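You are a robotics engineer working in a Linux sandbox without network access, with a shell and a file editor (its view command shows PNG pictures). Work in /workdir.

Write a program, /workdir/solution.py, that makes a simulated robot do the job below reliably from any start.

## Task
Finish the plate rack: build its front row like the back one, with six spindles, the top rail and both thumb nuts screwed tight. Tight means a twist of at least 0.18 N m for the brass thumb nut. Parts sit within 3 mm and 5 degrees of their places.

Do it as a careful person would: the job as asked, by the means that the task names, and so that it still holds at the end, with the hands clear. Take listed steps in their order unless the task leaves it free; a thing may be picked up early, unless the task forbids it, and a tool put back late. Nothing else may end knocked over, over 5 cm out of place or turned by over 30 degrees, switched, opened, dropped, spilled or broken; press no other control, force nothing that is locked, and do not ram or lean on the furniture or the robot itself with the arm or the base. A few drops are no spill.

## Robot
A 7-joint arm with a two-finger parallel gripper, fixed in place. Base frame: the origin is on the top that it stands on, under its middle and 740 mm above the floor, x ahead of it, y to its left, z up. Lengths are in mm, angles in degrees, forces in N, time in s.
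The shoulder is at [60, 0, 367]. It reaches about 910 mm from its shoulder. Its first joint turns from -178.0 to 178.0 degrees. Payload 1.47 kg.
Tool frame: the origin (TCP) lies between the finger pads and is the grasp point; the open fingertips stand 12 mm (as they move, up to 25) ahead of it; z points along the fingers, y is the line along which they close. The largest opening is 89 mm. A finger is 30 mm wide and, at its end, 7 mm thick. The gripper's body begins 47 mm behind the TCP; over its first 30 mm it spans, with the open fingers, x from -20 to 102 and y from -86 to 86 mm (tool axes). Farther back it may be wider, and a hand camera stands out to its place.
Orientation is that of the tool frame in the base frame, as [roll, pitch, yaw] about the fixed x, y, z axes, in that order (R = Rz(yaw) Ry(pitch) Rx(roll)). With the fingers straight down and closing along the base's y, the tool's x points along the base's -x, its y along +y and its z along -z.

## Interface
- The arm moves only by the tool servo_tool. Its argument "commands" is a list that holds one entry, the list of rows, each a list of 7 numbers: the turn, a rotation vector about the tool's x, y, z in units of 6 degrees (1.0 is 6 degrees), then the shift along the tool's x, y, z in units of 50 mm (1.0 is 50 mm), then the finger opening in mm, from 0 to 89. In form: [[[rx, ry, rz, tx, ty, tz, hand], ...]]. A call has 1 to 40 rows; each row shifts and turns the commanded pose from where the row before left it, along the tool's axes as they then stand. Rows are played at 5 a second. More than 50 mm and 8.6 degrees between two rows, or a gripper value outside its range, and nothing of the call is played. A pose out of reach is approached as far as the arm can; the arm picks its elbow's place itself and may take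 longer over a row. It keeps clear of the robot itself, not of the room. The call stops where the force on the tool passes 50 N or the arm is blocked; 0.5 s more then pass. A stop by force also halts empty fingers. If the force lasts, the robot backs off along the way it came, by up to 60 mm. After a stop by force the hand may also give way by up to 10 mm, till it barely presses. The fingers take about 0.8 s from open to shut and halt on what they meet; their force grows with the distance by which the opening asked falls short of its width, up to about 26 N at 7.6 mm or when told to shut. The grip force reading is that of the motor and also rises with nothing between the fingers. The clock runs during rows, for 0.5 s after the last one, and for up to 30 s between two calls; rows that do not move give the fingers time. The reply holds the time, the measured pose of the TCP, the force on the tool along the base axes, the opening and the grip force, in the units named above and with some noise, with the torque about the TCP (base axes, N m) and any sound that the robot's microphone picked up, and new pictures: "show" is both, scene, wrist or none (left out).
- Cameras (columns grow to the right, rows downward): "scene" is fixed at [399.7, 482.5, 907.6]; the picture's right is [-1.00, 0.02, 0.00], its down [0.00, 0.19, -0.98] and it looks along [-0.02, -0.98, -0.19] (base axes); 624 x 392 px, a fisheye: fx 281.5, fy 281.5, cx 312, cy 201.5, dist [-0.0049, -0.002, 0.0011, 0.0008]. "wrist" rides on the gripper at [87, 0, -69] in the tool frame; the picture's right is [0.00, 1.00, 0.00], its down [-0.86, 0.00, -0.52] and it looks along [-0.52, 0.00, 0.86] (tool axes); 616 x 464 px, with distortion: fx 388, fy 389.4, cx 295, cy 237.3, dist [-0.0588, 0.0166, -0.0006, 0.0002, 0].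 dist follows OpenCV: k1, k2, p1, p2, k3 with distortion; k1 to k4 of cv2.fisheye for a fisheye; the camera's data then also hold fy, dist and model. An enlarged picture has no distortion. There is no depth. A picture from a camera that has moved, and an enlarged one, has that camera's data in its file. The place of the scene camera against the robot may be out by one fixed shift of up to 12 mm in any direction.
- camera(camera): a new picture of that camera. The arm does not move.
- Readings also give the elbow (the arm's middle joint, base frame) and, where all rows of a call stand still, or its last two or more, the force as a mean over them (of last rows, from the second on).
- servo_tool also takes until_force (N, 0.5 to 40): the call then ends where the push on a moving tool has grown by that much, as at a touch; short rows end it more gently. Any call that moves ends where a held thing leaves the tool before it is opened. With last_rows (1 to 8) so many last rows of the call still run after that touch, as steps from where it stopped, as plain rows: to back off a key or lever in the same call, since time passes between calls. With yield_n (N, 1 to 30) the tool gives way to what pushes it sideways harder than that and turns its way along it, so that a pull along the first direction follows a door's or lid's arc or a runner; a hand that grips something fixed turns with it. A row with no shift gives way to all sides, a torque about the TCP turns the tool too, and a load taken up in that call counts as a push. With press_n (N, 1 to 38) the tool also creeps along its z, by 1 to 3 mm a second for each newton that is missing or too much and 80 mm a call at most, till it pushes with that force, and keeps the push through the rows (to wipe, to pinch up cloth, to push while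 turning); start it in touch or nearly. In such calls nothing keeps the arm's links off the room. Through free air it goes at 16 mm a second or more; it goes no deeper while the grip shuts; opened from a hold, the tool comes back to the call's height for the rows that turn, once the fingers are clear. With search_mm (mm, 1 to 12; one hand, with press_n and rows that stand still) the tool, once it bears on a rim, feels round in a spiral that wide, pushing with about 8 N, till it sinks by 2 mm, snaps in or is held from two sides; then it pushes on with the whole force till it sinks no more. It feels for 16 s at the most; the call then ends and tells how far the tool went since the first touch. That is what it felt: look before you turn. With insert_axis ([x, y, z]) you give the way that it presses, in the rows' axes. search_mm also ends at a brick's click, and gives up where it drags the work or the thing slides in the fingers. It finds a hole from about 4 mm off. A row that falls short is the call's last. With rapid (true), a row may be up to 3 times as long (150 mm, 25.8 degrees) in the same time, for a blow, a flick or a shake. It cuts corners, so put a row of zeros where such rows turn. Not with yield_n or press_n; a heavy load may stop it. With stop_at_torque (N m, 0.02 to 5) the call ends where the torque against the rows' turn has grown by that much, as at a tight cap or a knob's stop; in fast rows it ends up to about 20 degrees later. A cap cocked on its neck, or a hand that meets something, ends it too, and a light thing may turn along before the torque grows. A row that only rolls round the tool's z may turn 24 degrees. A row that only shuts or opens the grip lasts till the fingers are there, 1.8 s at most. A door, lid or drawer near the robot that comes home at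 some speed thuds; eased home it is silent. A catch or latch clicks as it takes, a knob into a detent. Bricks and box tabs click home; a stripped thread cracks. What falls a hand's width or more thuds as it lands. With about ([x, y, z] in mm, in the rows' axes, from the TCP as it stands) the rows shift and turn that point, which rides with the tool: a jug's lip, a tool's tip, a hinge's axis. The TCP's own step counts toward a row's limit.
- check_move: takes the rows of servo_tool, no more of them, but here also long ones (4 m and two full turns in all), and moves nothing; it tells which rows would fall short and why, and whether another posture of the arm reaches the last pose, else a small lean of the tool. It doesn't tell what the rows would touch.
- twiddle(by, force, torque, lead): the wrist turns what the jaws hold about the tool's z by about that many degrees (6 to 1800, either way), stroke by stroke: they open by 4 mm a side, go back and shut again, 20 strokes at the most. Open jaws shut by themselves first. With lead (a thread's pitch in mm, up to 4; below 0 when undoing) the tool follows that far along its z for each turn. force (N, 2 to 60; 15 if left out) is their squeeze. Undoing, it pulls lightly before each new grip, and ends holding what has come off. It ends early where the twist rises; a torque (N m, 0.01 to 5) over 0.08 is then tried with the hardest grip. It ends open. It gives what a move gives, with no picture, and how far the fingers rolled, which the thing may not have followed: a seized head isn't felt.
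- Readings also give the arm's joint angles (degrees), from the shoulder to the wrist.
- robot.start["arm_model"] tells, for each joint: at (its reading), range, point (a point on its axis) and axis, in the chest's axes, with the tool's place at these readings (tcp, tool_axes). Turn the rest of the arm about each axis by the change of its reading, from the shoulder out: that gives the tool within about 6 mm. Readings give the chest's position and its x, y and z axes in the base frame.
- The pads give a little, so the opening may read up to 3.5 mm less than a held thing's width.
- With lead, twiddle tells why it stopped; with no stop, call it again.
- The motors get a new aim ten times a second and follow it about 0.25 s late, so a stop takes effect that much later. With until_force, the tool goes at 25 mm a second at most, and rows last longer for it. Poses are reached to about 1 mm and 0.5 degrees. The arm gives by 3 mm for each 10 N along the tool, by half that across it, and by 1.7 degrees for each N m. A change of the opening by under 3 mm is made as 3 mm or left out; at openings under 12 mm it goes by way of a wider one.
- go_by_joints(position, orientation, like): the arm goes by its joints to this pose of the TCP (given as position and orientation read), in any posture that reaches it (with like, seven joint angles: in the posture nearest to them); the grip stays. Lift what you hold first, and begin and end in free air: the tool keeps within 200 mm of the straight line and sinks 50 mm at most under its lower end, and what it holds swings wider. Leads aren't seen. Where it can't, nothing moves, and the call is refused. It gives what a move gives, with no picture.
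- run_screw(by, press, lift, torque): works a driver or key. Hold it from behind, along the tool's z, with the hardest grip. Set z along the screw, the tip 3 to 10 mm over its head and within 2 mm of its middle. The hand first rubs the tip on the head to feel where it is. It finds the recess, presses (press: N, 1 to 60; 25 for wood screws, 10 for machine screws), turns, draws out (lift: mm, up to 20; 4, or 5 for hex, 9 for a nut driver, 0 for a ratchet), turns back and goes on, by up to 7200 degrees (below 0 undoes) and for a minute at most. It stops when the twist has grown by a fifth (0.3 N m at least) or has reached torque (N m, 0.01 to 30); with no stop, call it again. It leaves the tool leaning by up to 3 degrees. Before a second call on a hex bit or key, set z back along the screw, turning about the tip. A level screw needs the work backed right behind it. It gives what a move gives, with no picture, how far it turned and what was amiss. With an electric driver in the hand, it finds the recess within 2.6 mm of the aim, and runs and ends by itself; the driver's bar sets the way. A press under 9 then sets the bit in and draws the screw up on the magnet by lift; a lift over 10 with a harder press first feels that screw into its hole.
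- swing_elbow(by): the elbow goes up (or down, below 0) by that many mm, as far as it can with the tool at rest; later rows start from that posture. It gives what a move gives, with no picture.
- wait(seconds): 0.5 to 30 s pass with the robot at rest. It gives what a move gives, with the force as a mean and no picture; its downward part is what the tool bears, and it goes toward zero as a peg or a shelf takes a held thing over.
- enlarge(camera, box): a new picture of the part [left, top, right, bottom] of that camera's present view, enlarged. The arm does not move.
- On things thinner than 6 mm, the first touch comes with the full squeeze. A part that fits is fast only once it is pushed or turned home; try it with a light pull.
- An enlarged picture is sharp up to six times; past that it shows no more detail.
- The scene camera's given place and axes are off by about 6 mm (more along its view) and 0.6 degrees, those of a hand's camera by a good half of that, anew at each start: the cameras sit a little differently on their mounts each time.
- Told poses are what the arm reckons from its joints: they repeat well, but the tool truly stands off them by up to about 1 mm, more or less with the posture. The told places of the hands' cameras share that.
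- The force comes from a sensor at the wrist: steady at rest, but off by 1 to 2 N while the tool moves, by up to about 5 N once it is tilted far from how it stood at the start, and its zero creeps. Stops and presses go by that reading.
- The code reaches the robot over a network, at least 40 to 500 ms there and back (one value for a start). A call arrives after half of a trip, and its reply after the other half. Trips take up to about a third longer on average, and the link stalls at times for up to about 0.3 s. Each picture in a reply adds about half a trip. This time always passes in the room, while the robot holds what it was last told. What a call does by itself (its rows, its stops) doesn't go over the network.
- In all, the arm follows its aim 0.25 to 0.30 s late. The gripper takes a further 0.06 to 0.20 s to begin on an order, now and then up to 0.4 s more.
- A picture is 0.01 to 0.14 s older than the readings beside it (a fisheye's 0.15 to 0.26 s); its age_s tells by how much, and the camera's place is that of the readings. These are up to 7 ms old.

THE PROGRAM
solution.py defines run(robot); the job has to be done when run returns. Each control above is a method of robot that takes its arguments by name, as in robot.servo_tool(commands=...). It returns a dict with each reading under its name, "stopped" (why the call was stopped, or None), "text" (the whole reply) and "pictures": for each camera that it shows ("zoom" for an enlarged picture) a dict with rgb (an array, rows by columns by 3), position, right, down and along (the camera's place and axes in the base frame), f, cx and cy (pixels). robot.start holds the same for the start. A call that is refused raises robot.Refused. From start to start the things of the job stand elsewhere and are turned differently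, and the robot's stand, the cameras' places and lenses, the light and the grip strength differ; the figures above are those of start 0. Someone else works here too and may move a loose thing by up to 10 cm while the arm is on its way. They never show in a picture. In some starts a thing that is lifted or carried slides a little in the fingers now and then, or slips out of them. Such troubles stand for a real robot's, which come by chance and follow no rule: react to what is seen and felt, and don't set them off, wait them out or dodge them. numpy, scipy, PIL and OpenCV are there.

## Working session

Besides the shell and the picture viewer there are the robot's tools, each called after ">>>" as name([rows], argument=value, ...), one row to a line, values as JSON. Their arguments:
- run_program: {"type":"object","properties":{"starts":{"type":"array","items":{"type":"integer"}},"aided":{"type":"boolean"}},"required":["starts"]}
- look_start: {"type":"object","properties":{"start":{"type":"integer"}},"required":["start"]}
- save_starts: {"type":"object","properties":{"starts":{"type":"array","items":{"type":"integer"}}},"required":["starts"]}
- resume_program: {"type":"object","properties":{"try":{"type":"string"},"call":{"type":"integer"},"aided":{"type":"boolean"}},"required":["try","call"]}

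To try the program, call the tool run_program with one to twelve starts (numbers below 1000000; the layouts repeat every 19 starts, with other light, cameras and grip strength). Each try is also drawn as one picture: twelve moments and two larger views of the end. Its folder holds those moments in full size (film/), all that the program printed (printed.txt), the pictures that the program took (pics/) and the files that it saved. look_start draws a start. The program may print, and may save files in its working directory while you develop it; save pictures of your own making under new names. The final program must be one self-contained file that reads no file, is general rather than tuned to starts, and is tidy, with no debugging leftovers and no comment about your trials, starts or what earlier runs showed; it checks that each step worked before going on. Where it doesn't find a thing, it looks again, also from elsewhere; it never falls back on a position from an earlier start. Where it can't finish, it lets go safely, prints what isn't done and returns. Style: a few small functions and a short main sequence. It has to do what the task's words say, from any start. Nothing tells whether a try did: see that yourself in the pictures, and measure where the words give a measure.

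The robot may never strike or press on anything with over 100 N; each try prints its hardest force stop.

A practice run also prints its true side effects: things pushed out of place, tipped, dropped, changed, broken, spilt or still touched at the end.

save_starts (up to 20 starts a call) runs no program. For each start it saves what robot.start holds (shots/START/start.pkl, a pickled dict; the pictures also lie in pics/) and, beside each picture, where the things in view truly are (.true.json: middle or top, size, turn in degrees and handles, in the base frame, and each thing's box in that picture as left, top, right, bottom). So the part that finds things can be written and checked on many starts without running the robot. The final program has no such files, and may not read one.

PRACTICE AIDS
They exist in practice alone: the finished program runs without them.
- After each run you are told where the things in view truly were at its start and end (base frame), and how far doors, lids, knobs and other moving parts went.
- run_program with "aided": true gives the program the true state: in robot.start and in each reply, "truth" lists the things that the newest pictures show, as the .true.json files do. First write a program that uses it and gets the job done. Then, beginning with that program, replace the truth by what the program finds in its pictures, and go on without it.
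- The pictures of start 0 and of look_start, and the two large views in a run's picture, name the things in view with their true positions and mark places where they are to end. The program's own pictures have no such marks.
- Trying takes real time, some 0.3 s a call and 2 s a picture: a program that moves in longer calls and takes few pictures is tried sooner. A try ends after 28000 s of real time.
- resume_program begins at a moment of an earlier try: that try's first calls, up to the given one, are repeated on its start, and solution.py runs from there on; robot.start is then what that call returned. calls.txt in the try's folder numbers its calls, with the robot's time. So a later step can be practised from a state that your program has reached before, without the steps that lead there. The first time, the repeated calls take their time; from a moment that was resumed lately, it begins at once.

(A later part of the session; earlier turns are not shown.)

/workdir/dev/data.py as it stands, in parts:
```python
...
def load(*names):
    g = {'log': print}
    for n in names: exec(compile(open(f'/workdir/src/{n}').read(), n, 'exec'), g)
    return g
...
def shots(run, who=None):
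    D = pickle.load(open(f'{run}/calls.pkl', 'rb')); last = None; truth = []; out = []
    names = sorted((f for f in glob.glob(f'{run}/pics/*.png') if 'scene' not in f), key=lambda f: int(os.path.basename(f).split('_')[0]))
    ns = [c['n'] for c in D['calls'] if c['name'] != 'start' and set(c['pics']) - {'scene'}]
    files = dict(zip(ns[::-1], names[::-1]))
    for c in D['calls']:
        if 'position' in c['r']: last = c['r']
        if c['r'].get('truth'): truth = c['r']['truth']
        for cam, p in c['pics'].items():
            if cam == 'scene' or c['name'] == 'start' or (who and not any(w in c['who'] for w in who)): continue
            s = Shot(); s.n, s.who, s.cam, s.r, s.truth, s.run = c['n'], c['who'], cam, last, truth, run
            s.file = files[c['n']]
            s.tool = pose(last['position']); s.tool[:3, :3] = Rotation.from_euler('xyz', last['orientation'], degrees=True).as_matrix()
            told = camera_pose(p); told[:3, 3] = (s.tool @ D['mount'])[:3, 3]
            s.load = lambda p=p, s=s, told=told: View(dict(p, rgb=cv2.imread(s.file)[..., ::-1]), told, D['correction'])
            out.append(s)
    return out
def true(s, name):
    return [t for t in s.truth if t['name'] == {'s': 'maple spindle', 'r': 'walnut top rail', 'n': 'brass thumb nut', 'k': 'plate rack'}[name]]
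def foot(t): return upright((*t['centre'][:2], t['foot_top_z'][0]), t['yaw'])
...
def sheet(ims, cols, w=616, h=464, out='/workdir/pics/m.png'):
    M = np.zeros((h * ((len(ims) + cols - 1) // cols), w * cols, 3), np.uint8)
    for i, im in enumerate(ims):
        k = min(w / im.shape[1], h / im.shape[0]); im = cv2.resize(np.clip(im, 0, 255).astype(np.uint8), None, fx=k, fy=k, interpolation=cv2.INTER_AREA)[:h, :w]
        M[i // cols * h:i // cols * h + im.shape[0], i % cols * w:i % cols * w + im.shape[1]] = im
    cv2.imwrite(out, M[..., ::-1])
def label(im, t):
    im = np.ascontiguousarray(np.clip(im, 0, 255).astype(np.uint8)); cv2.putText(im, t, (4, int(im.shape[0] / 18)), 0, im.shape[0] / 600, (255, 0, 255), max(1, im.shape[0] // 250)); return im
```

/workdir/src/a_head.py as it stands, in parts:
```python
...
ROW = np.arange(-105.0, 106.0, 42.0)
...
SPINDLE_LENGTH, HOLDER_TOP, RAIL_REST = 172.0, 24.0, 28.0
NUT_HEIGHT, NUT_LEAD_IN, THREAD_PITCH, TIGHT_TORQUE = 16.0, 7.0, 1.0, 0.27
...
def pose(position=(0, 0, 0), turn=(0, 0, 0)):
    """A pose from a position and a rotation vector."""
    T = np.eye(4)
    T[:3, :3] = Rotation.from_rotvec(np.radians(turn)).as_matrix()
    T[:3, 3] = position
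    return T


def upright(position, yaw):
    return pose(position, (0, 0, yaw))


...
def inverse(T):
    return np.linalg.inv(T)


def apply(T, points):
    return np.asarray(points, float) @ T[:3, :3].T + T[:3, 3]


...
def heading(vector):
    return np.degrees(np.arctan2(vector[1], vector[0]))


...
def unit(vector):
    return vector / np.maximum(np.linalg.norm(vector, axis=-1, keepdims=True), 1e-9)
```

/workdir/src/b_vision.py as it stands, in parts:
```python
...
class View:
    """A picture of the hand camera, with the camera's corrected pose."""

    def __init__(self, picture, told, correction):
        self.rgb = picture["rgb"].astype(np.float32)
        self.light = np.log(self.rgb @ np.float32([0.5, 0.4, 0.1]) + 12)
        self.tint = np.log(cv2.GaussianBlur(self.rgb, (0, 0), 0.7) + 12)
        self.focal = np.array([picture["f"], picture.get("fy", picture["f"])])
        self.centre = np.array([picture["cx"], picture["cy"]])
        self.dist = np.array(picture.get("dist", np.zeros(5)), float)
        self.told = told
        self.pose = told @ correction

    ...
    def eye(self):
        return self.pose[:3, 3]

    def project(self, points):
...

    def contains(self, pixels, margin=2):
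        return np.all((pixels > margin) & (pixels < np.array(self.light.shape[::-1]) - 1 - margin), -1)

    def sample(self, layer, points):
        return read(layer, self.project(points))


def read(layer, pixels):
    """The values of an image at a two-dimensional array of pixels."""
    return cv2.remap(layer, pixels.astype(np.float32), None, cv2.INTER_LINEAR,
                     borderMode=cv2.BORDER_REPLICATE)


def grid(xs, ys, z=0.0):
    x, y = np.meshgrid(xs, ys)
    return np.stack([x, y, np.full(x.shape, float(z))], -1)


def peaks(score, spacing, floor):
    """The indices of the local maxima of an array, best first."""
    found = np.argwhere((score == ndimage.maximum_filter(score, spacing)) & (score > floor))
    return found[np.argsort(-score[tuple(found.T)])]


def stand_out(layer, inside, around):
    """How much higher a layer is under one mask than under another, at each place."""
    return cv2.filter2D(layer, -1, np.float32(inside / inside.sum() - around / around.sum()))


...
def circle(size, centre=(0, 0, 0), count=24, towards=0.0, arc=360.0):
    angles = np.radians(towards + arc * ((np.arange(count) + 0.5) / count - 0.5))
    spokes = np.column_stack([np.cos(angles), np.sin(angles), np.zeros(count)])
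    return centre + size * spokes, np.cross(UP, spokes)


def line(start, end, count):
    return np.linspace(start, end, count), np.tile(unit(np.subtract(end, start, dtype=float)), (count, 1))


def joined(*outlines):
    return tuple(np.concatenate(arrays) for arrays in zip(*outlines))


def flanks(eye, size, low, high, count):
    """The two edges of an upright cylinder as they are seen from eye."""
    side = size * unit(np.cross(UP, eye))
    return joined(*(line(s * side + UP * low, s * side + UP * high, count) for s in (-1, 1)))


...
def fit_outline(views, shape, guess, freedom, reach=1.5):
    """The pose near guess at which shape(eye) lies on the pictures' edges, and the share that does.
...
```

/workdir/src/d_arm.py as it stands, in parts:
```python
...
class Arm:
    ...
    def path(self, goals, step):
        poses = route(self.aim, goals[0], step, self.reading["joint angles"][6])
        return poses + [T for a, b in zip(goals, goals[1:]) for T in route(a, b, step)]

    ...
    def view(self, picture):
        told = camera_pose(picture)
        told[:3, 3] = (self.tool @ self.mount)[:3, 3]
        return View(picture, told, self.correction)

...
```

```bash
cd /workdir; cat dev/exp_drop.py dev/t7.py; cat > dev/t8.py <<'E'
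from data import *
run=sys.argv[1]
S=shots(run)
for s in S: print(s.n, s.cam, s.who[:4])
E
cd dev; python t8.py ../runs/015_start4 | head -80
```

```text
def survey(arm, centre):
    return [look_from(arm, viewpoint(arm, centre + apply(upright((0, 0, 0), bearing(centre)), (x, y, 0)), 380))
            for x, y in ((-70, 0), (40, -85), (40, 85))]


def drop_survey(arm, centre): return survey(arm, centre)
def end_survey(arm, centre): return survey(arm, centre)


def run(robot):
    arm = Arm(robot)
    rng = np.random.default_rng(int(abs(robot.start['position'][0]) * 10))
    rack = locate_rack(arm)
    for side in (-1, 1):
        end_survey(arm, apply(rack, (side * 220, -40, 60)))
    for k, hole in enumerate(HOLES[[2, 1, 0, 3, 4, 5]]):
        if k in (0, 3):
            fit_spindle(arm, rack, hole); continue
        spindles = [upright((*t['centre'][:2], t['foot_top_z'][0]), 0) for t in STATE['truth'] if t['name'] == 'maple spindle' and t['tilt'] < 3
                    and abs(apply(inverse(rack), t['centre'])[0] - np.sign(hole[0]) * 240) < 15]
        if not spindles: continue
        part = spindles[rng.integers(len(spindles))]
        goal = rack @ pose((*hole[:2], HOLE_FLOOR))
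        held, _ = take(arm, rack, Spindle, part, goal)
        goal = best_put(arm, rack, Spindle, held, goal)
        over = raised(goal, Spindle.lift) @ inverse(held)
        here = apply(inverse(rack), part[:3, 3]); side = np.sign(here[0])
        shift = lambda T, x, y: pose((apply(rack, (x, y, 0)) - T[:3, 3]) * (1, 1, 0)) @ T
        poses = arm.path([shift(arm.aim, side * 196, here[1]), shift(over, side * 196, 0), shift(over, hole[0], 0)], 18)
        n = rng.integers(2, len(poses))
        rows = arm.rows(poses[:n + 3])
        for r in rows[n - 1:]: r[6] = 24.
        arm.reading = robot.servo_tool(commands=[rows]); arm.aim = poses[:n + 3][-1]; arm.opening = 89
        arm.move(raised(arm.aim, 70))
        arm.reading = robot.wait(seconds=3)
        drop_survey(arm, arm.aim[:3, 3] * (1, 1, 0) + UP * (rack[2, 3] + 50))
        log('AFTER', [(apply(inverse(rack), t['centre']).round().tolist(), round(t['yaw'] - heading(rack[:3, 0])), t['tilt']) for t in STATE['truth'] if t['name'] == 'maple spindle' and (t['tilt'] or abs(abs(apply(inverse(rack), t['centre'])[0]) - 196) < 30)])
import sys; sys.path.insert(0,'dev')
from data import *
ims=[]
for run in sorted(glob.glob('runs/017*')):
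    S=shots(run,['survey'])
    for i in range(0,len(S),3):
        V=[s.load() for s in S[i:i+3]]; rack=foot(true(S[i],'k')[0])
        t=time.time(); F=find_spindles(V,rack); t=time.time()-t
        tr=[t_ for s in S[i:i+3] for t_ in true(s,'s')]; C=np.unique([t_['centre'] for t_ in tr],axis=0)
        out=[]
        for T,sc in F:
            m=apply(T,(0,0,86)); d=np.linalg.norm(C-m,axis=1).min(); l=apply(inverse(rack),m)
            kind='T' if d<20 else 'B' if abs(l[1]-60)<8 and T[2,2]>.98 else 'x'
            out.append(f'{kind}{sc*100:.0f}'+(f'({d:.0f})' if kind=='T' else ''))
        print(run[-7:],S[i].n,f'{t:.1f}s',len(C),' '.join(out[:22]))
        if i==len(S)-3:
            for v in V:
                im=draw(v,None,None)
                for T,sc in F[:12]: draw(v,T,spindle_outline(apply(inverse(T),v.eye)),im)
                ims.append(im)
sheet(ims[3:],3)
3 wrist ['look', 'look_from', 'scan_for_rack', 'locate_rack']
5 wrist ['look', 'look_from', 'locate_rack']
7 wrist ['look', 'look_from', 'locate_rack']
9 wrist ['look', 'look_from', 'locate_rack']
11 wrist ['look', 'look_from', 'locate_rack']
13 wrist ['look', 'look_from', 'locate_rack']
15 wrist ['look', 'look_from']
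17 wrist ['look', 'look_from']
21 wrist ['look', 'take', 'fit_spindle']
28 wrist ['look', 'fit_spindle']
29 zoom ['zoom', 'measure_held', 'fit_spindle']
30 zoom ['zoom', 'measure_held', 'fit_spindle']
38 wrist ['look', 'take', 'fit_spindle']
47 wrist ['look', 'fit_spindle']
48 zoom ['zoom', 'measure_held', 'fit_spindle']
49 zoom ['zoom', 'measure_held', 'fit_spindle']
60 wrist ['look', 'take', 'fit_spindle']
69 wrist ['look', 'fit_spindle']
70 zoom ['zoom', 'measure_held', 'fit_spindle']
71 zoom ['zoom', 'measure_held', 'fit_spindle']
82 wrist ['look', 'take', 'fit_spindle']
91 wrist ['look', 'fit_spindle']
92 zoom ['zoom', 'measure_held', 'fit_spindle']
93 zoom ['zoom', 'measure_held', 'fit_spindle']
104 wrist ['look', 'take', 'fit_spindle']
113 wrist ['look', 'fit_spindle']
114 zoom ['zoom', 'measure_held', 'fit_spindle']
115 zoom ['zoom', 'measure_held', 'fit_spindle']
126 wrist ['look', 'take', 'fit_spindle']
133 wrist ['look', 'fit_spindle']
134 zoom ['zoom', 'measure_held', 'fit_spindle']
135 zoom ['zoom', 'measure_held', 'fit_spindle']
144 wrist ['look', 'look_from']
148 wrist ['look', 'take', 'fit_rail']
157 wrist ['look', 'fit_rail']
158 zoom ['zoom', 'measure_held', 'fit_rail']
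167 wrist ['look', 'look_from']
171 wrist ['look', 'take', 'fit_nut']
180 wrist ['look', 'fit_nut']
181 zoom ['zoom', 'measure_held', 'fit_nut']
187 wrist ['look', 'fit_nut']
198 wrist ['look', 'look_from']
202 wrist ['look', 'take', 'fit_nut']
211 wrist ['look', 'fit_nut']
212 zoom ['zoom', 'measure_held', 'fit_nut']
218 wrist ['look', 'fit_nut']
228 wrist ['look', 'look_from']
```

View /workdir/start0/pics/000_wrist.png

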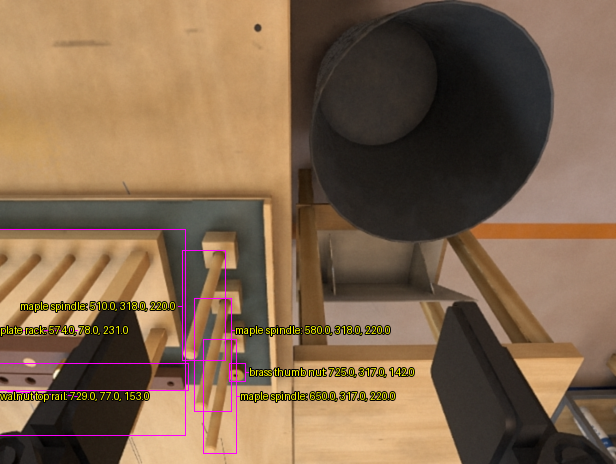

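```bash
cd /workdir; cat > dev/t8.py <<'E'
import sys; sys.path.insert(0,'dev')
from data import *
run=sys.argv[1]; ns=[int(a) for a in sys.argv[2:]]
S=[s for s in shots(run) if s.n in ns]
sheet([label(s.load().rgb,str(s.n)) for s in S],3,w=520,h=392)
E
python dev/t8.py runs/015_start4 15 17 21 28 29 30 144 148 157 171 180 181
```

```text
(no output)
```

View /workdir/pics/m.png

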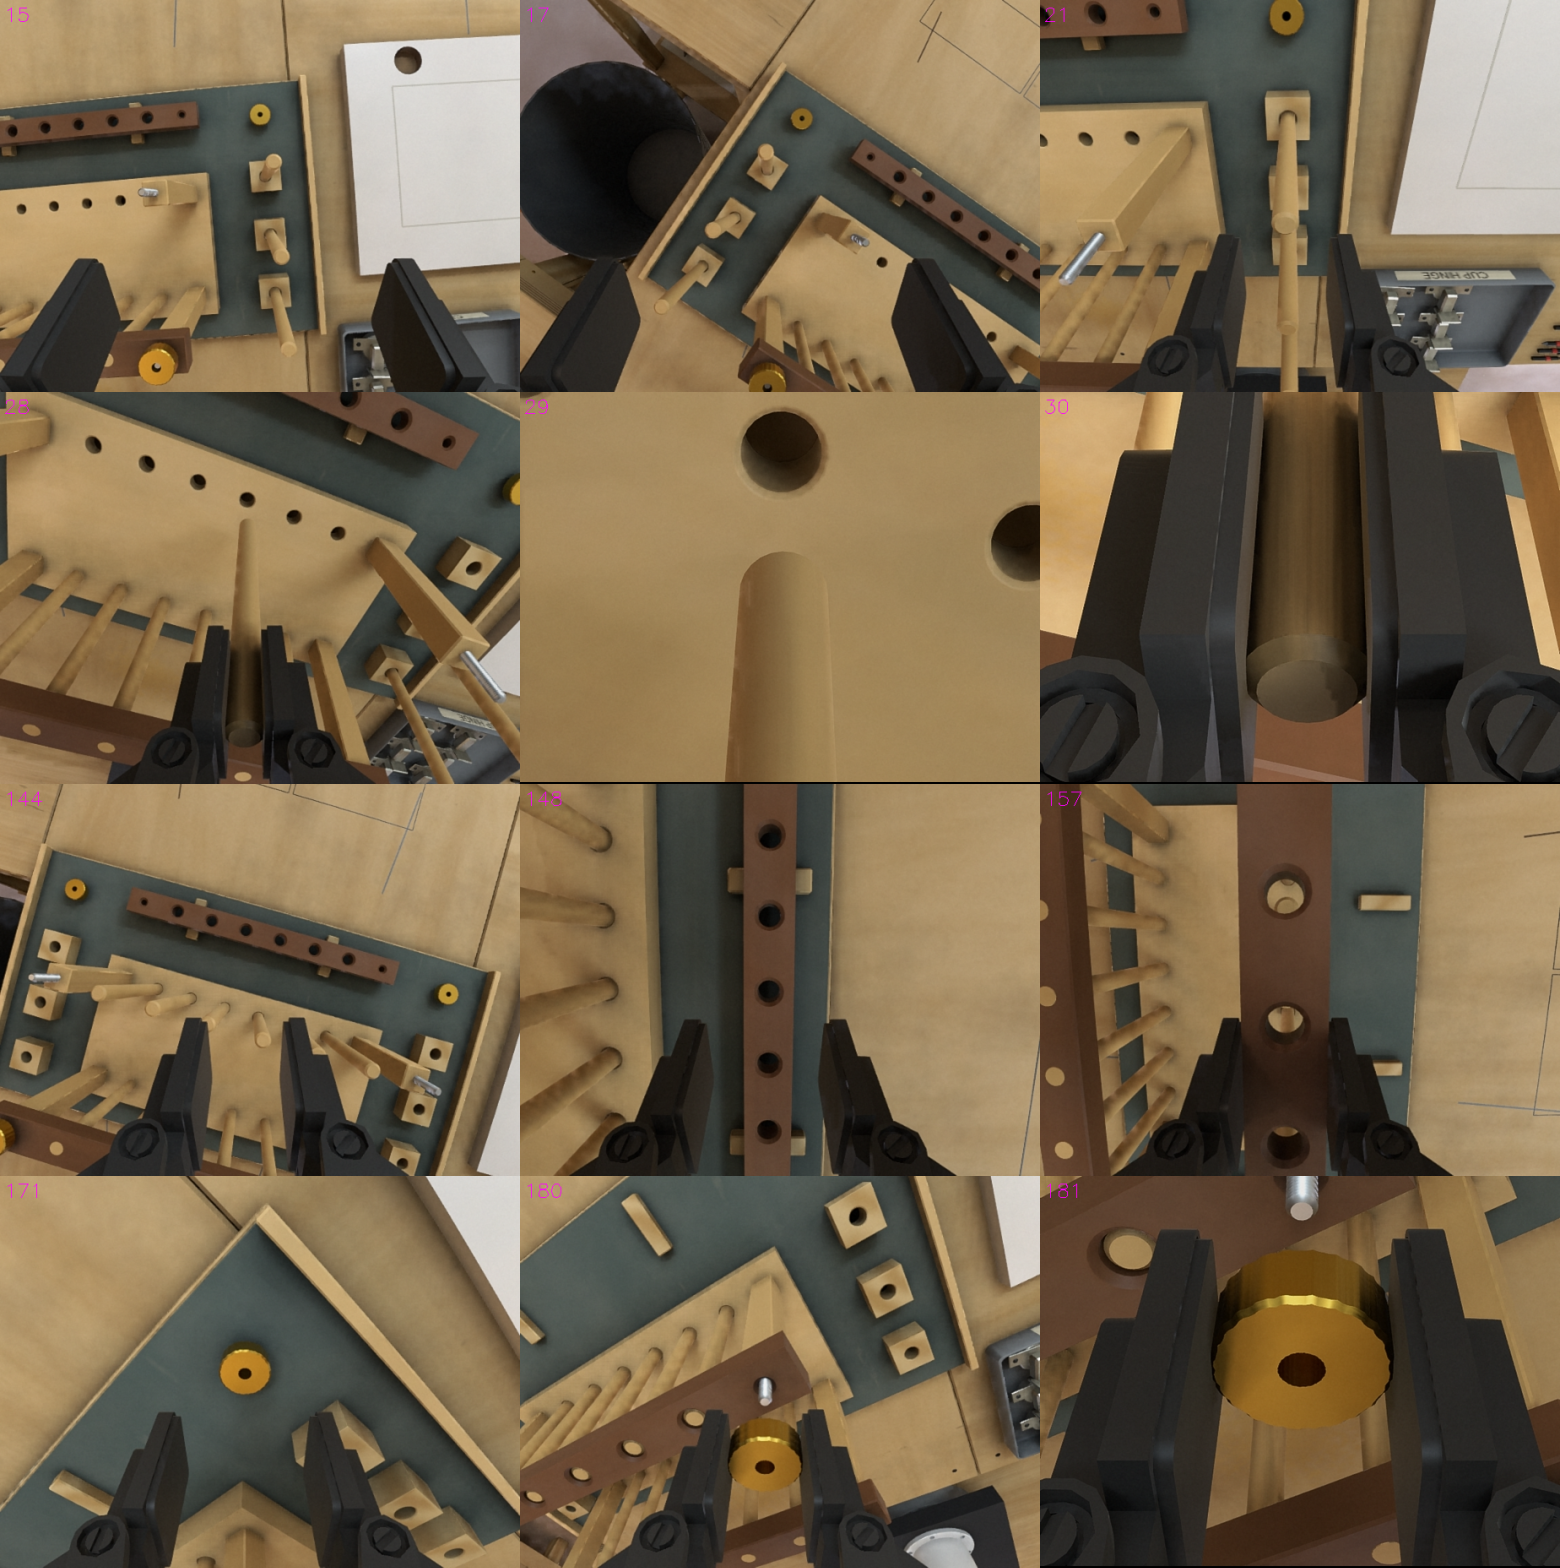

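```bash
cd /workdir; grep -n '!' runs/015_start8/log.txt | head -5; cat > dev/t9.py <<'E'
import sys; sys.path.insert(0,'dev')
from data import *
for run in sorted(glob.glob('runs/01[567]*')):
    S=shots(run,['locate_rack'])[-5:]; V=[s.load() for s in S]; rack=foot(true(S[2],'k')[0])
    def col(p,r=3):
        out=[]
        for v in V:
            P=p+grid(np.linspace(-r,r,3),np.linspace(-r,r,3))
            if v.contains(v.project(P)).all(): out.append(np.median(v.sample(v.tint,P).reshape(-1,3),0))
        if not out: return '   -   '*3
        o=np.median(out,0); return f'L{o[1]:.1f} rg{o[0]-o[1]:5.2f} gb{o[1]-o[2]:5.2f}'
    tr=[t for s in S for t in s.truth]
    nut=[t for t in tr if 'nut' in t['name']]; rail=[t for t in tr if 'rail' in t['name']]
    print(run[5:].ljust(12),'base',col(apply(rack,(0,-20,22))),'| mat',col(apply(rack,(0,-120,0))),'| rail',col(apply(foot(rail[0]),(0,0,18))),'| nut',col(apply(foot(nut[0]),(7,0,16)),1) if nut else '', '| table',col(apply(rack,(0,-225,-14))))
E
python dev/t9.py
python - <<'E'
import json,glob,numpy as np,sys
sys.path.insert(0,'/workdir/dev')
from data import *
for d in sorted(glob.glob('/workdir/shots/*'),key=lambda s:int(s.split('/')[-1]))[:19]:
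    T=[]
    for f in glob.glob(d+'/pics/*.true.json'):
        j=json.load(open(f)); T+= j if isinstance(j,list) else j.get('things',[])
    k=[t for t in T if t['name']=='plate rack']
    if not k: continue
    R=inverse(foot(k[0]))
    P=sorted({(t['name'][:2],)+tuple(apply(R,t['centre'])[:2].round().astype(int).tolist()) for t in T if t['name']!='plate rack'})
    print(d.split('/')[-1],P)
E
```

```text
31:[149 249s]   ! servo_tool ['play', 'move', 'look_from']  {'out of reach, approached as far as the arm can': 'row 9 (row 9: joint 2, 4 at its end (1 is at the shoulder); short by 12.0 mm and 6.0 degrees)'} [216.7, 64.4, 305.4] 25.5 [4.0, -115.7, 9.1, 181.1, 16.9, 91.0, -16.8]
015_start0   base L5.3 rg 0.19 gb 0.33 | mat L4.5 rg-0.01 gb 0.08 | rail L4.6 rg 0.32 gb 0.21 | nut L4.6 rg 0.33 gb 0.21 | table L5.2 rg 0.19 gb 0.28
015_start11  base L5.3 rg 0.21 gb 0.30 | mat L4.7 rg-0.04 gb 0.02 | rail L4.6 rg 0.33 gb 0.16 | nut L4.6 rg 0.32 gb 0.17 | table L5.2 rg 0.18 gb 0.25
015_start13  base L5.2 rg 0.21 gb 0.29 | mat L4.4 rg-0.01 gb 0.03 | rail L4.5 rg 0.36 gb 0.23 | nut L4.5 rg 0.36 gb 0.22 | table L5.1 rg 0.19 gb 0.24
015_start17  base L5.3 rg 0.21 gb 0.35 | mat L4.6 rg-0.01 gb 0.08 | rail L4.7 rg 0.29 gb 0.23 | nut L4.7 rg 0.30 gb 0.22 | table L5.2 rg 0.18 gb 0.29
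015_start18  base L5.2 rg 0.18 gb 0.33 | mat L4.4 rg-0.03 gb 0.07 | rail L4.4 rg 0.27 gb 0.18 | nut L4.4 rg 0.28 gb 0.17 | table L4.5 rg 0.21 gb 0.33
015_start4   base L5.1 rg 0.17 gb 0.36 | mat L4.3 rg-0.05 gb 0.10 | rail L4.4 rg 0.28 gb 0.22 | nut L4.4 rg 0.29 gb 0.22 | table L5.0 rg 0.16 gb 0.32
015_start8   base L5.3 rg 0.14 gb 0.28 | mat L4.6 rg-0.03 gb 0.05 | rail L4.5 rg 0.30 gb 0.15 | nut L4.5 rg 0.30 gb 0.16 | table L4.5 rg 0.28 gb 0.42
015_start9   base L5.1 rg 0.17 gb 0.31 | mat L4.4 rg-0.04 gb 0.06 | rail L4.4 rg 0.33 gb 0.20 | nut L4.4 rg 0.32 gb 0.23 | table L5.0 rg 0.16 gb 0.30
016_start0   base L5.3 rg 0.19 gb 0.33 | mat L4.5 rg-0.01 gb 0.09 | rail L4.6 rg 0.32 gb 0.20 | nut L4.6 rg 0.33 gb 0.21 | table L5.2 rg 0.18 gb 0.27
016_start1   base L5.2 rg 0.15 gb 0.35 | mat L4.4 rg-0.07 gb 0.08 | rail L4.5 rg 0.26 gb 0.21 | nut L4.5 rg 0.28 gb 0.20 | table L5.1 rg 0.12 gb 0.29
016_start18  base L5.2 rg 0.18 gb 0.33 | mat L4.4 rg-0.02 gb 0.05 | rail L4.4 rg 0.28 gb 0.17 | nut L4.4 rg 0.27 gb 0.17 | table L4.5 rg 0.20 gb 0.34
016_start2   base L5.3 rg 0.12 gb 0.27 | mat L4.5 rg-0.10 gb 0.02 | rail L4.6 rg 0.23 gb 0.13 | nut L4.6 rg 0.23 gb 0.13 | table L4.8 rg 0.15 gb 0.26
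016_start3   base L5.3 rg 0.13 gb 0.30 | mat L4.5 rg-0.08 gb 0.05 | rail L4.7 rg 0.22 gb 0.17 | nut L4.7 rg 0.23 gb 0.18 | table L5.3 rg 0.12 gb 0.25
016_start9   base L5.1 rg 0.17 gb 0.31 | mat L4.4 rg-0.05 gb 0.07 | rail L4.4 rg 0.32 gb 0.21 | nut L4.4 rg 0.33 gb 0.21 | table L5.0 rg 0.16 gb 0.31
017_start12  base L5.2 rg 0.20 gb 0.35 | mat L4.5 rg 0.01 gb 0.12 | rail L4.5 rg 0.34 gb 0.22 | nut L4.5 rg 0.34 gb 0.21 | table L5.1 rg 0.19 gb 0.29
017_start16  base L5.2 rg 0.17 gb 0.32 | mat L4.5 rg-0.05 gb 0.06 | rail L4.5 rg 0.30 gb 0.19 | nut L4.6 rg 0.30 gb 0.20 | table L5.2 rg 0.14 gb 0.27
017_start5   base L5.2 rg 0.15 gb 0.32 | mat L4.4 rg-0.07 gb 0.06 | rail L4.5 rg 0.29 gb 0.20 | nut L4.5 rg 0.28 gb 0.21 | table L5.1 rg 0.13 gb 0.26
017_start7   base L5.2 rg 0.22 gb 0.32 | mat L4.5 rg 0.00 gb 0.06 | rail L4.5 rg 0.38 gb 0.23 | nut L4.5 rg 0.37 gb 0.24 | table L5.2 rg 0.19 gb 0.26
0 [('br', -241, -149), ('br', 239, -151), ('ma', -241, -74), ('ma', -240, -4), ('ma', -240, 66), ('ma', 239, -76), ('ma', 240, -6), ('ma', 240, 64), ('wa', -1, -155)]
1 [('br', -241, -148), ('br', 239, -152), ('ma', -240, -73), ('ma', -239, -3), ('ma', -239, 67), ('ma', 240, -77), ('ma', 240, -7), ('ma', 241, 63), ('pl', 0, -35), ('wa', -1, -155)]
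2 [('br', 239, -150), ('ma', -241, -74), ('ma', -240, -4), ('ma', -240, 66), ('ma', 239, -6), ('ma', 240, -75), ('ma', 240, 64), ('pl', -1, -35), ('wa', -1, -155)]
3 [('br', -240, -149), ('br', 240, -150), ('ma', -240, -4), ('ma', -240, 66), ('ma', -239, -74), ('ma', 240, -76), ('ma', 241, -5), ('ma', 241, 65), ('wa', 0, -154)]
4 [('br', -241, -149), ('br', 239, -151), ('ma', -240, -74), ('ma', -240, -4), ('ma', -240, 66), ('ma', 240, -76), ('ma', 240, -6), ('ma', 240, 64), ('wa', -1, -155)]
5 [('br', -240, -149), ('br', 240, -151), ('ma', -240, -74), ('ma', -240, -4), ('ma', -240, 66), ('ma', 240, -76), ('ma', 240, -6), ('ma', 240, 64), ('pl', 0, -35), ('wa', 0, -155)]
6 [('br', -241, -149), ('br', 239, -152), ('ma', -240, -74), ('ma', -240, -4), ('ma', -240, 66), ('ma', 240, -77), ('ma', 240, -7), ('ma', 240, 63), ('pl', 0, -35), ('wa', -1, -155)]
7 [('br', -240, -150), ('br', 240, -151), ('ma', -240, -5), ('ma', -240, 65), ('ma', -239, -75), ('ma', 240, -76), ('ma', 240, -6), ('ma', 241, 64), ('pl', 0, -35), ('wa', 0, -155)]
8 [('br', -221, -164), ('br', 240, -150), ('ma', -240, -74), ('ma', -240, -4), ('ma', -240, 66), ('ma', 240, -75), ('ma', 240, -5), ('ma', 240, 65), ('wa', 0, -155)]
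9 [('br', -239, -163), ('br', 239, -152), ('ma', -241, -3), ('ma', -240, -74), ('ma', -240, 67), ('ma', 239, -77), ('ma', 240, -7), ('ma', 241, 62), ('pl', 0, -35), ('wa', -1, -155)]
10 [('br', -245, -139), ('br', 239, -151), ('ma', -240, -75), ('ma', -240, -4), ('ma', -239, 66), ('ma', 240, -77), ('ma', 240, -7), ('ma', 241, 63), ('wa', 0, -155)]
11 [('br', -229, -177), ('br', 250, -144), ('ma', -243, 38), ('ma', -239, -32), ('ma', -234, -102), ('ma', 236, 70), ('ma', 240, 0), ('ma', 246, -69), ('wa', 11, -166)]
12 [('br', -257, -142), ('br', 240, -150), ('ma', -240, -75), ('ma', -240, -5), ('ma', -240, 66), ('ma', 240, -75), ('ma', 240, -4), ('ma', 240, 66), ('wa', 0, -155)]
13 [('br', -234, -170), ('br', 241, -148), ('ma', -240, -76), ('ma', -240, -6), ('ma', -240, 64), ('ma', 240, -4), ('ma', 240, 67), ('ma', 241, -74), ('wa', 1, -155)]
14 [('br', -260, -157), ('br', 238, -151), ('ma', -241, -73), ('ma', -240, -3), ('ma', -240, 66), ('ma', 239, -76), ('ma', 240, -6), ('ma', 240, 64), ('pl', -1, -35), ('wa', -2, -155)]
15 [('br', -242, -149), ('br', 239, -152), ('ma', -240, -74), ('ma', -240, -4), ('ma', -240, 67), ('ma', 239, -77), ('ma', 240, -6), ('ma', 240, 64), ('wa', -1, -155)]
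16 [('br', -239, -153), ('br', 241, -149), ('ma', -240, -77), ('ma', -240, -8), ('ma', -240, 62), ('ma', 240, -74), ('ma', 240, -4), ('ma', 240, 66), ('pl', 0, -35), ('wa', 1, -156)]
17 [('br', -221, -134), ('br', 239, -150), ('ma', -240, -75), ('ma', -240, -5), ('ma', -240, 65), ('ma', 240, -75), ('ma', 240, -5), ('ma', 240, 65), ('wa', -1, -155)]
18 [('br', 238, -152), ('ma', -241, -74), ('ma', -240, -4), ('ma', -240, 66), ('ma', 239, -77), ('ma', 240, -7), ('ma', 240, 63), ('pl', -1, -35), ('wa', -2, -155)]
```

```bash
cd /workdir; grep -h "SLID" runs/*/log.txt | cut -c1-150; grep -h "held rail\|held thumb" runs/*/log.txt | cut -c1-120; grep -l "left the tool" runs/*/log.txt; grep -h "left the tool" runs/*/log.txt | cut -c1-220
```

```text
[212 544s] held thumb nut off [ 0.3 -0.  -0.2] tilt 2 SLID 25.2
[154 289s] held rail off [-0.1  0.9 -0.1] tilt 0  28.1
[175 333s] held thumb nut off [ 0.4 -0.1  0.4] tilt 0  25.2
[205 586s] held thumb nut off [ 1.  -0.6 -1. ] tilt 1  25.2
[171 273s] held rail off [0.8 0.6 0.2] tilt 0  28.1
[194 312s] held thumb nut off [-0.1 -0.2 -0.1] tilt 0  26.1
[223 509s] held thumb nut off [ 0.3 -0.4  0.2] tilt 1  25.1
[160 233s] held rail off [ 0.8 -0.8 -0.4] tilt 1  28.1
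[178 264s] held thumb nut off [ 0.7 -0.5  0.2] tilt 1  25.9
[203 453s] held thumb nut off [ 0.   0.6 -0.2] tilt 1  25.2
[158 261s] held rail off [ 0.3 -0.2  0.1] tilt 0  28.1
[181 304s] held thumb nut off [ 0.3 -0.5  0.3] tilt 1  25.9
[212 544s] held thumb nut off [ 0.3 -0.  -0.2] tilt 2 SLID 25.2
runs/015_start0/log.txt
runs/015_start17/log.txt
runs/015_start18/log.txt
runs/015_start9/log.txt
runs/016_start0/log.txt
[137 201s]   ! servo_tool ['play', 'move', 'fit_spindle'] stopped in row 8: the held thing left the tool; the commanded pose is now the measured one {} [575.5, 225.8, 359.2] 0.0 [29.1, 17.5, -6.7, 89.4, 2.4, 73.6, 2.4]
<run_path>.Trouble: the arm was stopped: stopped in row 8: the held thing left the tool; the commanded pose is now the measured one
[157 293s]   ! servo_tool ['play', 'move', 'fit_rail'] stopped in row 6: the held thing left the tool; the commanded pose is now the measured one {'heard': 'thud'} [260.1, 438.8, 240.8] 0.0 [74.2, 16.0, -7.4, 109.9, -2.7
<run_path>.Trouble: the arm was stopped: stopped in row 6: the held thing left the tool; the commanded pose is now the measured one
[94 155s]   ! servo_tool ['play', 'move', 'fit_spindle'] stopped in row 9: the held thing left the tool; the commanded pose is now the measured one {} [339.0, -40.1, 239.9] 0.0 [4.8, -22.2, -7.5, 152.4, -11.7, 60.5, -30.
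<run_path>.Trouble: the arm was stopped: stopped in row 9: the held thing left the tool; the commanded pose is now the measured one
[50 82s]   ! servo_tool ['play', 'move', 'fit_spindle'] stopped in row 7: the held thing left the tool; the commanded pose is now the measured one {} [590.4, -369.5, 240.3] 0.0 [-32.0, 30.4, -2.6, 93.6, -2.0, 44.0, 14.4]
<run_path>.Trouble: the arm was stopped: stopped in row 7: the held thing left the tool; the commanded pose is now the measured one
[87 136s]   ! servo_tool ['play', 'move', 'fit_spindle'] stopped in row 10: the held thing left the tool; the commanded pose is now the measured one {} [541.6, -118.4, 322.7] 0.0 [7.0, 5.9, -21.6, 111.0, 2.3, 63.9, 21.9]
<run_path>.Trouble: the arm was stopped: stopped in row 10: the held thing left the tool; the commanded pose is now the measured one
```

```bash
cd /workdir; python - <<'E'
import re
p='src/b_vision.py'; s=open(p).read()
s=s.replace('''    """A picture of the hand camera, with the camera's corrected pose."""

    def __init__(self, picture, told, correction):''','''    """A picture of the hand camera, with the camera's corrected pose."""

    def __init__(self, picture, told, correction, opening=np.inf):''')
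s=s.replace('''        self.told = told
''','''        self.told, self.opening = told, opening
''')
s=s.replace('''    def contains(self, pixels, margin=2):
        return np.all((pixels > margin) & (pixels < np.array(self.light.shape[::-1]) - 1 - margin), -1)
''','''    def contains(self, pixels):
        """Whether pixels lie in the picture and clear of the fingers."""
        x, y = np.moveaxis((pixels - self.centre) / self.focal, -1, 0)
        inside = np.all((pixels > 2) & (pixels < np.array(self.light.shape[::-1]) - 3), -1)
        return inside & ((y < 0.1) | (abs(x) < self.opening / 250))
''')
open(p,'w').write(s)
p='dev/data.py'; s=open(p).read()
s=s.replace("s.load = lambda p=p, s=s, told=told: View(dict(p, rgb=cv2.imread(s.file)[..., ::-1]), told, D['correction'])","s.load = lambda p=p, s=s, told=told: View(dict(p, rgb=cv2.imread(s.file)[..., ::-1]), told, D['correction'], s.r['opening'] if s.cam == 'wrist' else np.inf)")
open(p,'w').write(s)
E
cat > dev/t10.py <<'E'
import sys; sys.path.insert(0,'dev')
from data import *
S={s.n:s for s in shots('runs/015_start4')}
ims=[]
for n in (158,148,17,171):
    v=S[n].load(); im=v.rgb.copy()
    P=np.stack(np.meshgrid(np.arange(im.shape[1]),np.arange(im.shape[0])),-1)
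    im[~v.contains(P)]*=np.float32([1,.6,1.5])
    ims.append(im*1.3)
sheet(ims,2,w=720,h=540)
E
python dev/t10.py
```

```text
(no output)
```

View /workdir/pics/m.png

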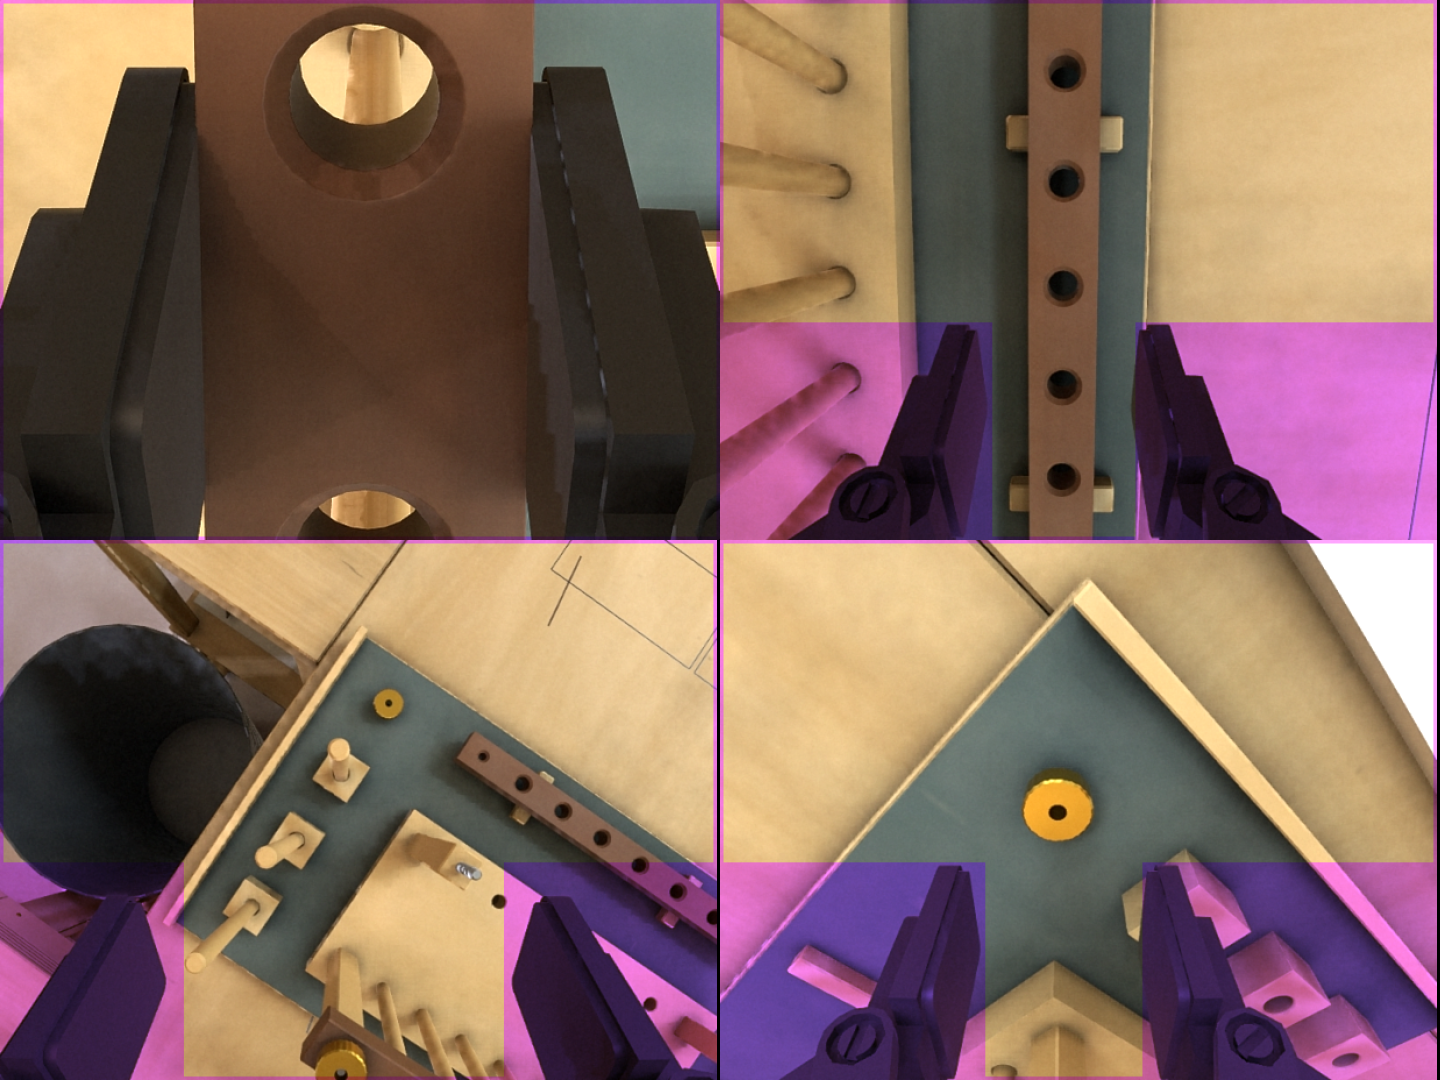

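```bash
cd /workdir; python - <<'E'
p='src/b_vision.py'; s=open(p).read()
s=s.replace('''        return inside & ((y < 0.1) | (abs(x) < self.opening / 250))
''','''        beside = abs(x) - self.opening / 250
        return inside & ((y < 0.1) | (beside < 0) | (beside > 0.05 + 0.8 * y))
''')
open(p,'w').write(s)
E
mv src/c_parts.py dev/c_old.py
cat > src/c_parts.py <<'E'
def spindle_outline(eye):
    outlines = [flanks(eye, 6.0, 6, SPINDLE_LENGTH - 4, 30)]
    for z, outward in ((0, -1), (SPINDLE_LENGTH, 1)):
        beyond = (eye[2] - z) * outward
        size, inset = (6.0, 1.3) if -beyond > np.hypot(*eye[:2]) else (4.7, 0.0)
        outlines.append(circle(size, (0, 0, z - outward * inset), 14, heading(eye), 140))
        if beyond > 0:
            outlines[-1] = circle(size, (0, 0, z), 20)
    return joined(*outlines)


def rectangle(length, width, z, counts):
    corners = [(x * length / 2, y * width / 2, z) for x, y in ((-1, -1), (1, -1), (1, 1), (-1, 1), (-1, -1))]
    return joined(*(line(a + 2 * unit(b - a), b - 2 * unit(b - a), count)
                    for a, b, count in zip(np.array(corners), np.array(corners[1:]), 2 * counts)))


def holder_outline(eye):
    return rectangle(35, 35, HOLDER_TOP, [7, 7])


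def rail_outline(eye):
    holes = [circle(size, (x, 0, z), 12) for x in ROW for size, z in ((6.5, 15.5), (9.0, 18.0))]
    return joined(rectangle(330, 28, 18, [34, 6]), *holes)


def nut_outline(eye):
    low = 1 if np.hypot(*eye[:2]) > 12 else 15
    return joined(circle(3.3, (0, 0, NUT_HEIGHT), 16), circle(12.2, (0, 0, low), 10, heading(eye), 120),
                  circle(12.2, (0, 0, 15), 16, heading(-eye), 180))


# ---------------------------------------------------------------- finding the parts where they stand

PALE, YELLOW, RED = np.float32([(0.5, 0, 0.5), (0, 1, -1), (1, -2, 1)])
MAP = grid(*[np.arange(-240, 241, 1.5)] * 2)


def top_view(views, frame, hue):
    """A map of a hue on a level plane; the median of the views hides what stands higher."""
    pixels = [view.project(apply(frame, MAP)) for view in views]
    maps = np.ma.array([read(view.tint @ hue, p) for view, p in zip(views, pixels)],
                       mask=[~view.contains(p) for view, p in zip(views, pixels)])
    merged = np.ma.median(maps, 0)
    return np.float32(merged.filled(np.ma.median(merged)))


def patches(layer, masks, floor, turns=(0,)):
    """The places and turns at which a patch stands out from its surroundings, clearest first."""
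    scores = []
    for turn in turns:
        inside, around = masks(*np.moveaxis(abs(apply(upright((0, 0, 0), -turn), MAP)), -1, 0)[:2])
        window = ndimage.find_objects(np.uint8(around))[0]
        scores.append(stand_out(layer, inside[window], around[window]))
    return [(upright(MAP[i, j], turns[k]), scores[k][i, j]) for k, i, j in peaks(np.array(scores), (99, 15, 15), floor)]


def holder_masks(x, y):
    return (np.maximum(x, y) < 15) & (np.hypot(x, y) > 9), abs(np.maximum(x, y) - 24) < 4


def rail_masks(x, y):
    return (x < 163) & (y < 12), (x < 180) & (y < 25) & ((x > 167) | (y > 17))


def nut_masks(x, y):
    return abs(np.hypot(x, y) - 8) < 4, abs(np.hypot(x, y) - 18) < 4
E
cat > dev/t11.py <<'E'
import sys; sys.path.insert(0,'dev')
from data import *
ims=[]
for run in sorted(glob.glob('runs/017*')):
    S=shots(run,['end_survey'])
    for i,side in ((0,-1),(3,1)):
        V=[s.load() for s in S[i:i+3]]; rack=foot(true(S[i],'k')[0])
        for key,hue,masks,z,shape,floor,turns,free in (('s',PALE,holder_masks,24,holder_outline,.25,(0,),(3,3,.3,.1,.1,5)),('n',YELLOW,nut_masks,16,nut_outline,.15,(0,),(3,3,3,.1,.1,.1)),('r',RED,rail_masks,28,rail_outline,.05,range(-90,90,3),(3,3,1,.1,.1,2))):
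            frame=rack@pose((side*220,-40,z)); t=time.time()
            L=top_view(V,frame,hue); P=patches(L,masks,floor,turns)
            C=np.unique([t_['centre'] for s in S[i:i+3] for t_ in true(s,key)],axis=0); out=[]
            for T,sc in P[:6]:
                g=frame@T@pose((0,0,-{'s':24,'n':16,'r':18}[key])); F,sup=fit_outline(V,shape,g,free,3)
                d=C[:,:2]-F[:2,3]; d=d[np.linalg.norm(d,axis=1).argmin()]
                out.append(f'{sc:.2f}/{sup:.2f}'+(f'({d[0]:.1f},{d[1]:.1f},z{F[2,3]-g[2,3]:.1f})' if np.linalg.norm(d)<12 else 'x'))
            print(run[-7:],key,f'{time.time()-t:.1f}s',' '.join(out))
            if 'start5' in run: ims.append(np.dstack([(L-L.min())/np.ptp(L)*255]*3))
sheet(ims,3,w=420,h=420)
E
python dev/t11.py
```

```text
start12 s 0.2s 0.63/0.82(0.1,0.1,z0.1) 0.62/0.78(-0.3,0.7,z0.1) 0.58/0.76(-0.9,1.0,z0.3) 0.43/0.39x 0.42/0.24x 0.40/0.39x
start12 n 0.2s 0.71/0.81(-0.3,0.6,z0.9) 0.24/0.39x 0.20/0.37x 0.16/0.30x 0.16/0.36x 0.16/0.36x
start12 r 0.8s 0.18/0.79(0.7,0.3,z-1.0) 0.16/0.54x 0.10/0.22x 0.06/0.12x 0.06/0.12x 0.06/0.11x
start12 s 0.2s 0.64/0.83(-0.0,0.2,z0.2) 0.63/0.69(-0.6,1.2,z0.2) 0.62/0.33x 0.61/0.72(0.5,0.9,z0.1) 0.57/0.24x 0.52/0.45x
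start12 n 0.2s 0.74/0.88(0.2,0.6,z1.5) 0.26/0.16x 0.17/0.26x 0.17/0.37x 0.16/0.45x 0.16/0.39x
start12 r 0.8s 0.19/0.81(0.4,0.6,z0.6) 0.18/0.33x 0.09/0.27x 0.07/0.24x 0.05/0.26x
start16 s 0.2s 0.67/0.62(0.4,0.7,z0.2) 0.64/0.68(0.0,0.4,z0.2) 0.63/0.70(0.3,0.1,z0.3) 0.43/0.14x 0.41/0.58x 0.39/0.27x
start16 n 0.2s 0.72/0.87(0.5,0.7,z0.6) 0.21/0.42x 0.19/0.21x 0.19/0.31x 0.18/0.21x 0.15/0.21x
start16 r 0.8s 0.17/0.77(0.0,0.3,z0.8) 0.16/0.27x 0.09/0.20x 0.09/0.25x 0.08/0.15x 0.08/0.02x
start16 s 0.2s 0.66/0.80(0.6,-0.3,z0.2) 0.66/0.74(0.4,-0.2,z0.1) 0.64/0.70(0.1,0.1,z0.1) 0.59/0.21x 0.51/0.25x 0.47/0.19x
start16 n 0.2s 0.73/0.91(0.3,0.3,z0.7) 0.24/0.18x 0.23/0.23x 0.18/0.24x 0.17/0.31x 0.16/0.31x
start16 r 0.8s 0.19/0.78(0.7,-0.5,z-1.1) 0.18/0.32x 0.10/0.20x 0.07/0.21x 0.07/0.17x 0.06/0.16x
_start5 s 0.2s 0.69/0.61(-0.9,-0.1,z0.1) 0.66/0.60(-0.2,-0.1,z0.1) 0.66/0.59(0.2,-0.6,z0.2) 0.46/0.53x 0.43/0.52x 0.41/0.31x
_start5 n 0.2s 0.72/0.83(-1.1,-0.4,z0.9) 0.20/0.18x 0.18/0.24x 0.17/0.38x 0.17/0.50x
_start5 r 0.8s 0.16/0.74(-1.6,0.5,z0.6) 0.15/0.21x 0.08/0.15x 0.08/0.07x 0.08/0.12x 0.07/0.24x
_start5 s 0.2s 0.70/0.72(-0.8,1.0,z0.2) 0.67/0.77(-0.1,0.3,z0.2) 0.67/0.73(0.5,-0.0,z0.2) 0.51/0.31x 0.49/0.26x 0.47/0.19x
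_start5 n 0.2s 0.73/0.90(-0.8,0.5,z0.7) 0.23/0.21x 0.20/0.24x 0.18/0.25x 0.16/0.19x 0.15/0.35x
_start5 r 0.8s 0.18/0.78(-0.9,0.6,z-0.5) 0.17/0.28x 0.09/0.20x 0.08/0.27x 0.08/0.21x 0.08/0.23x
_start7 s 0.2s 0.65/0.71(-0.8,-1.4,z-0.1) 0.63/0.69(-0.8,-0.3,z0.1) 0.61/0.61(-1.3,-0.9,z0.1) 0.39/0.30x 0.39/0.47x 0.37/0.28x
_start7 n 0.2s 0.73/0.80(0.2,-0.7,z-3.2) 0.21/0.32x 0.19/0.21x 0.18/0.43x 0.18/0.16x 0.16/0.40x
_start7 r 0.8s 0.17/0.77(-0.4,-0.7,z-1.9) 0.16/0.28x 0.07/0.20x 0.07/0.10x 0.07/0.06x 0.07/0.10x
_start7 s 0.2s 0.67/0.77(-0.6,-1.0,z-0.1) 0.63/0.78(-1.0,-0.7,z-0.1) 0.60/0.72(-1.7,-1.2,z-0.1) 0.56/0.23x 0.50/0.17x 0.49/0.22x
_start7 n 0.2s 0.70/0.80(-1.3,-1.2,z-1.0) 0.17/0.36x 0.16/0.37x 0.16/0.27x 0.16/0.28x 0.15/0.32x
_start7 r 0.8s 0.19/0.80(-1.3,-0.6,z-1.8) 0.18/0.24x 0.07/0.18x 0.07/0.16x 0.06/0.24x 0.06/0.23x
```

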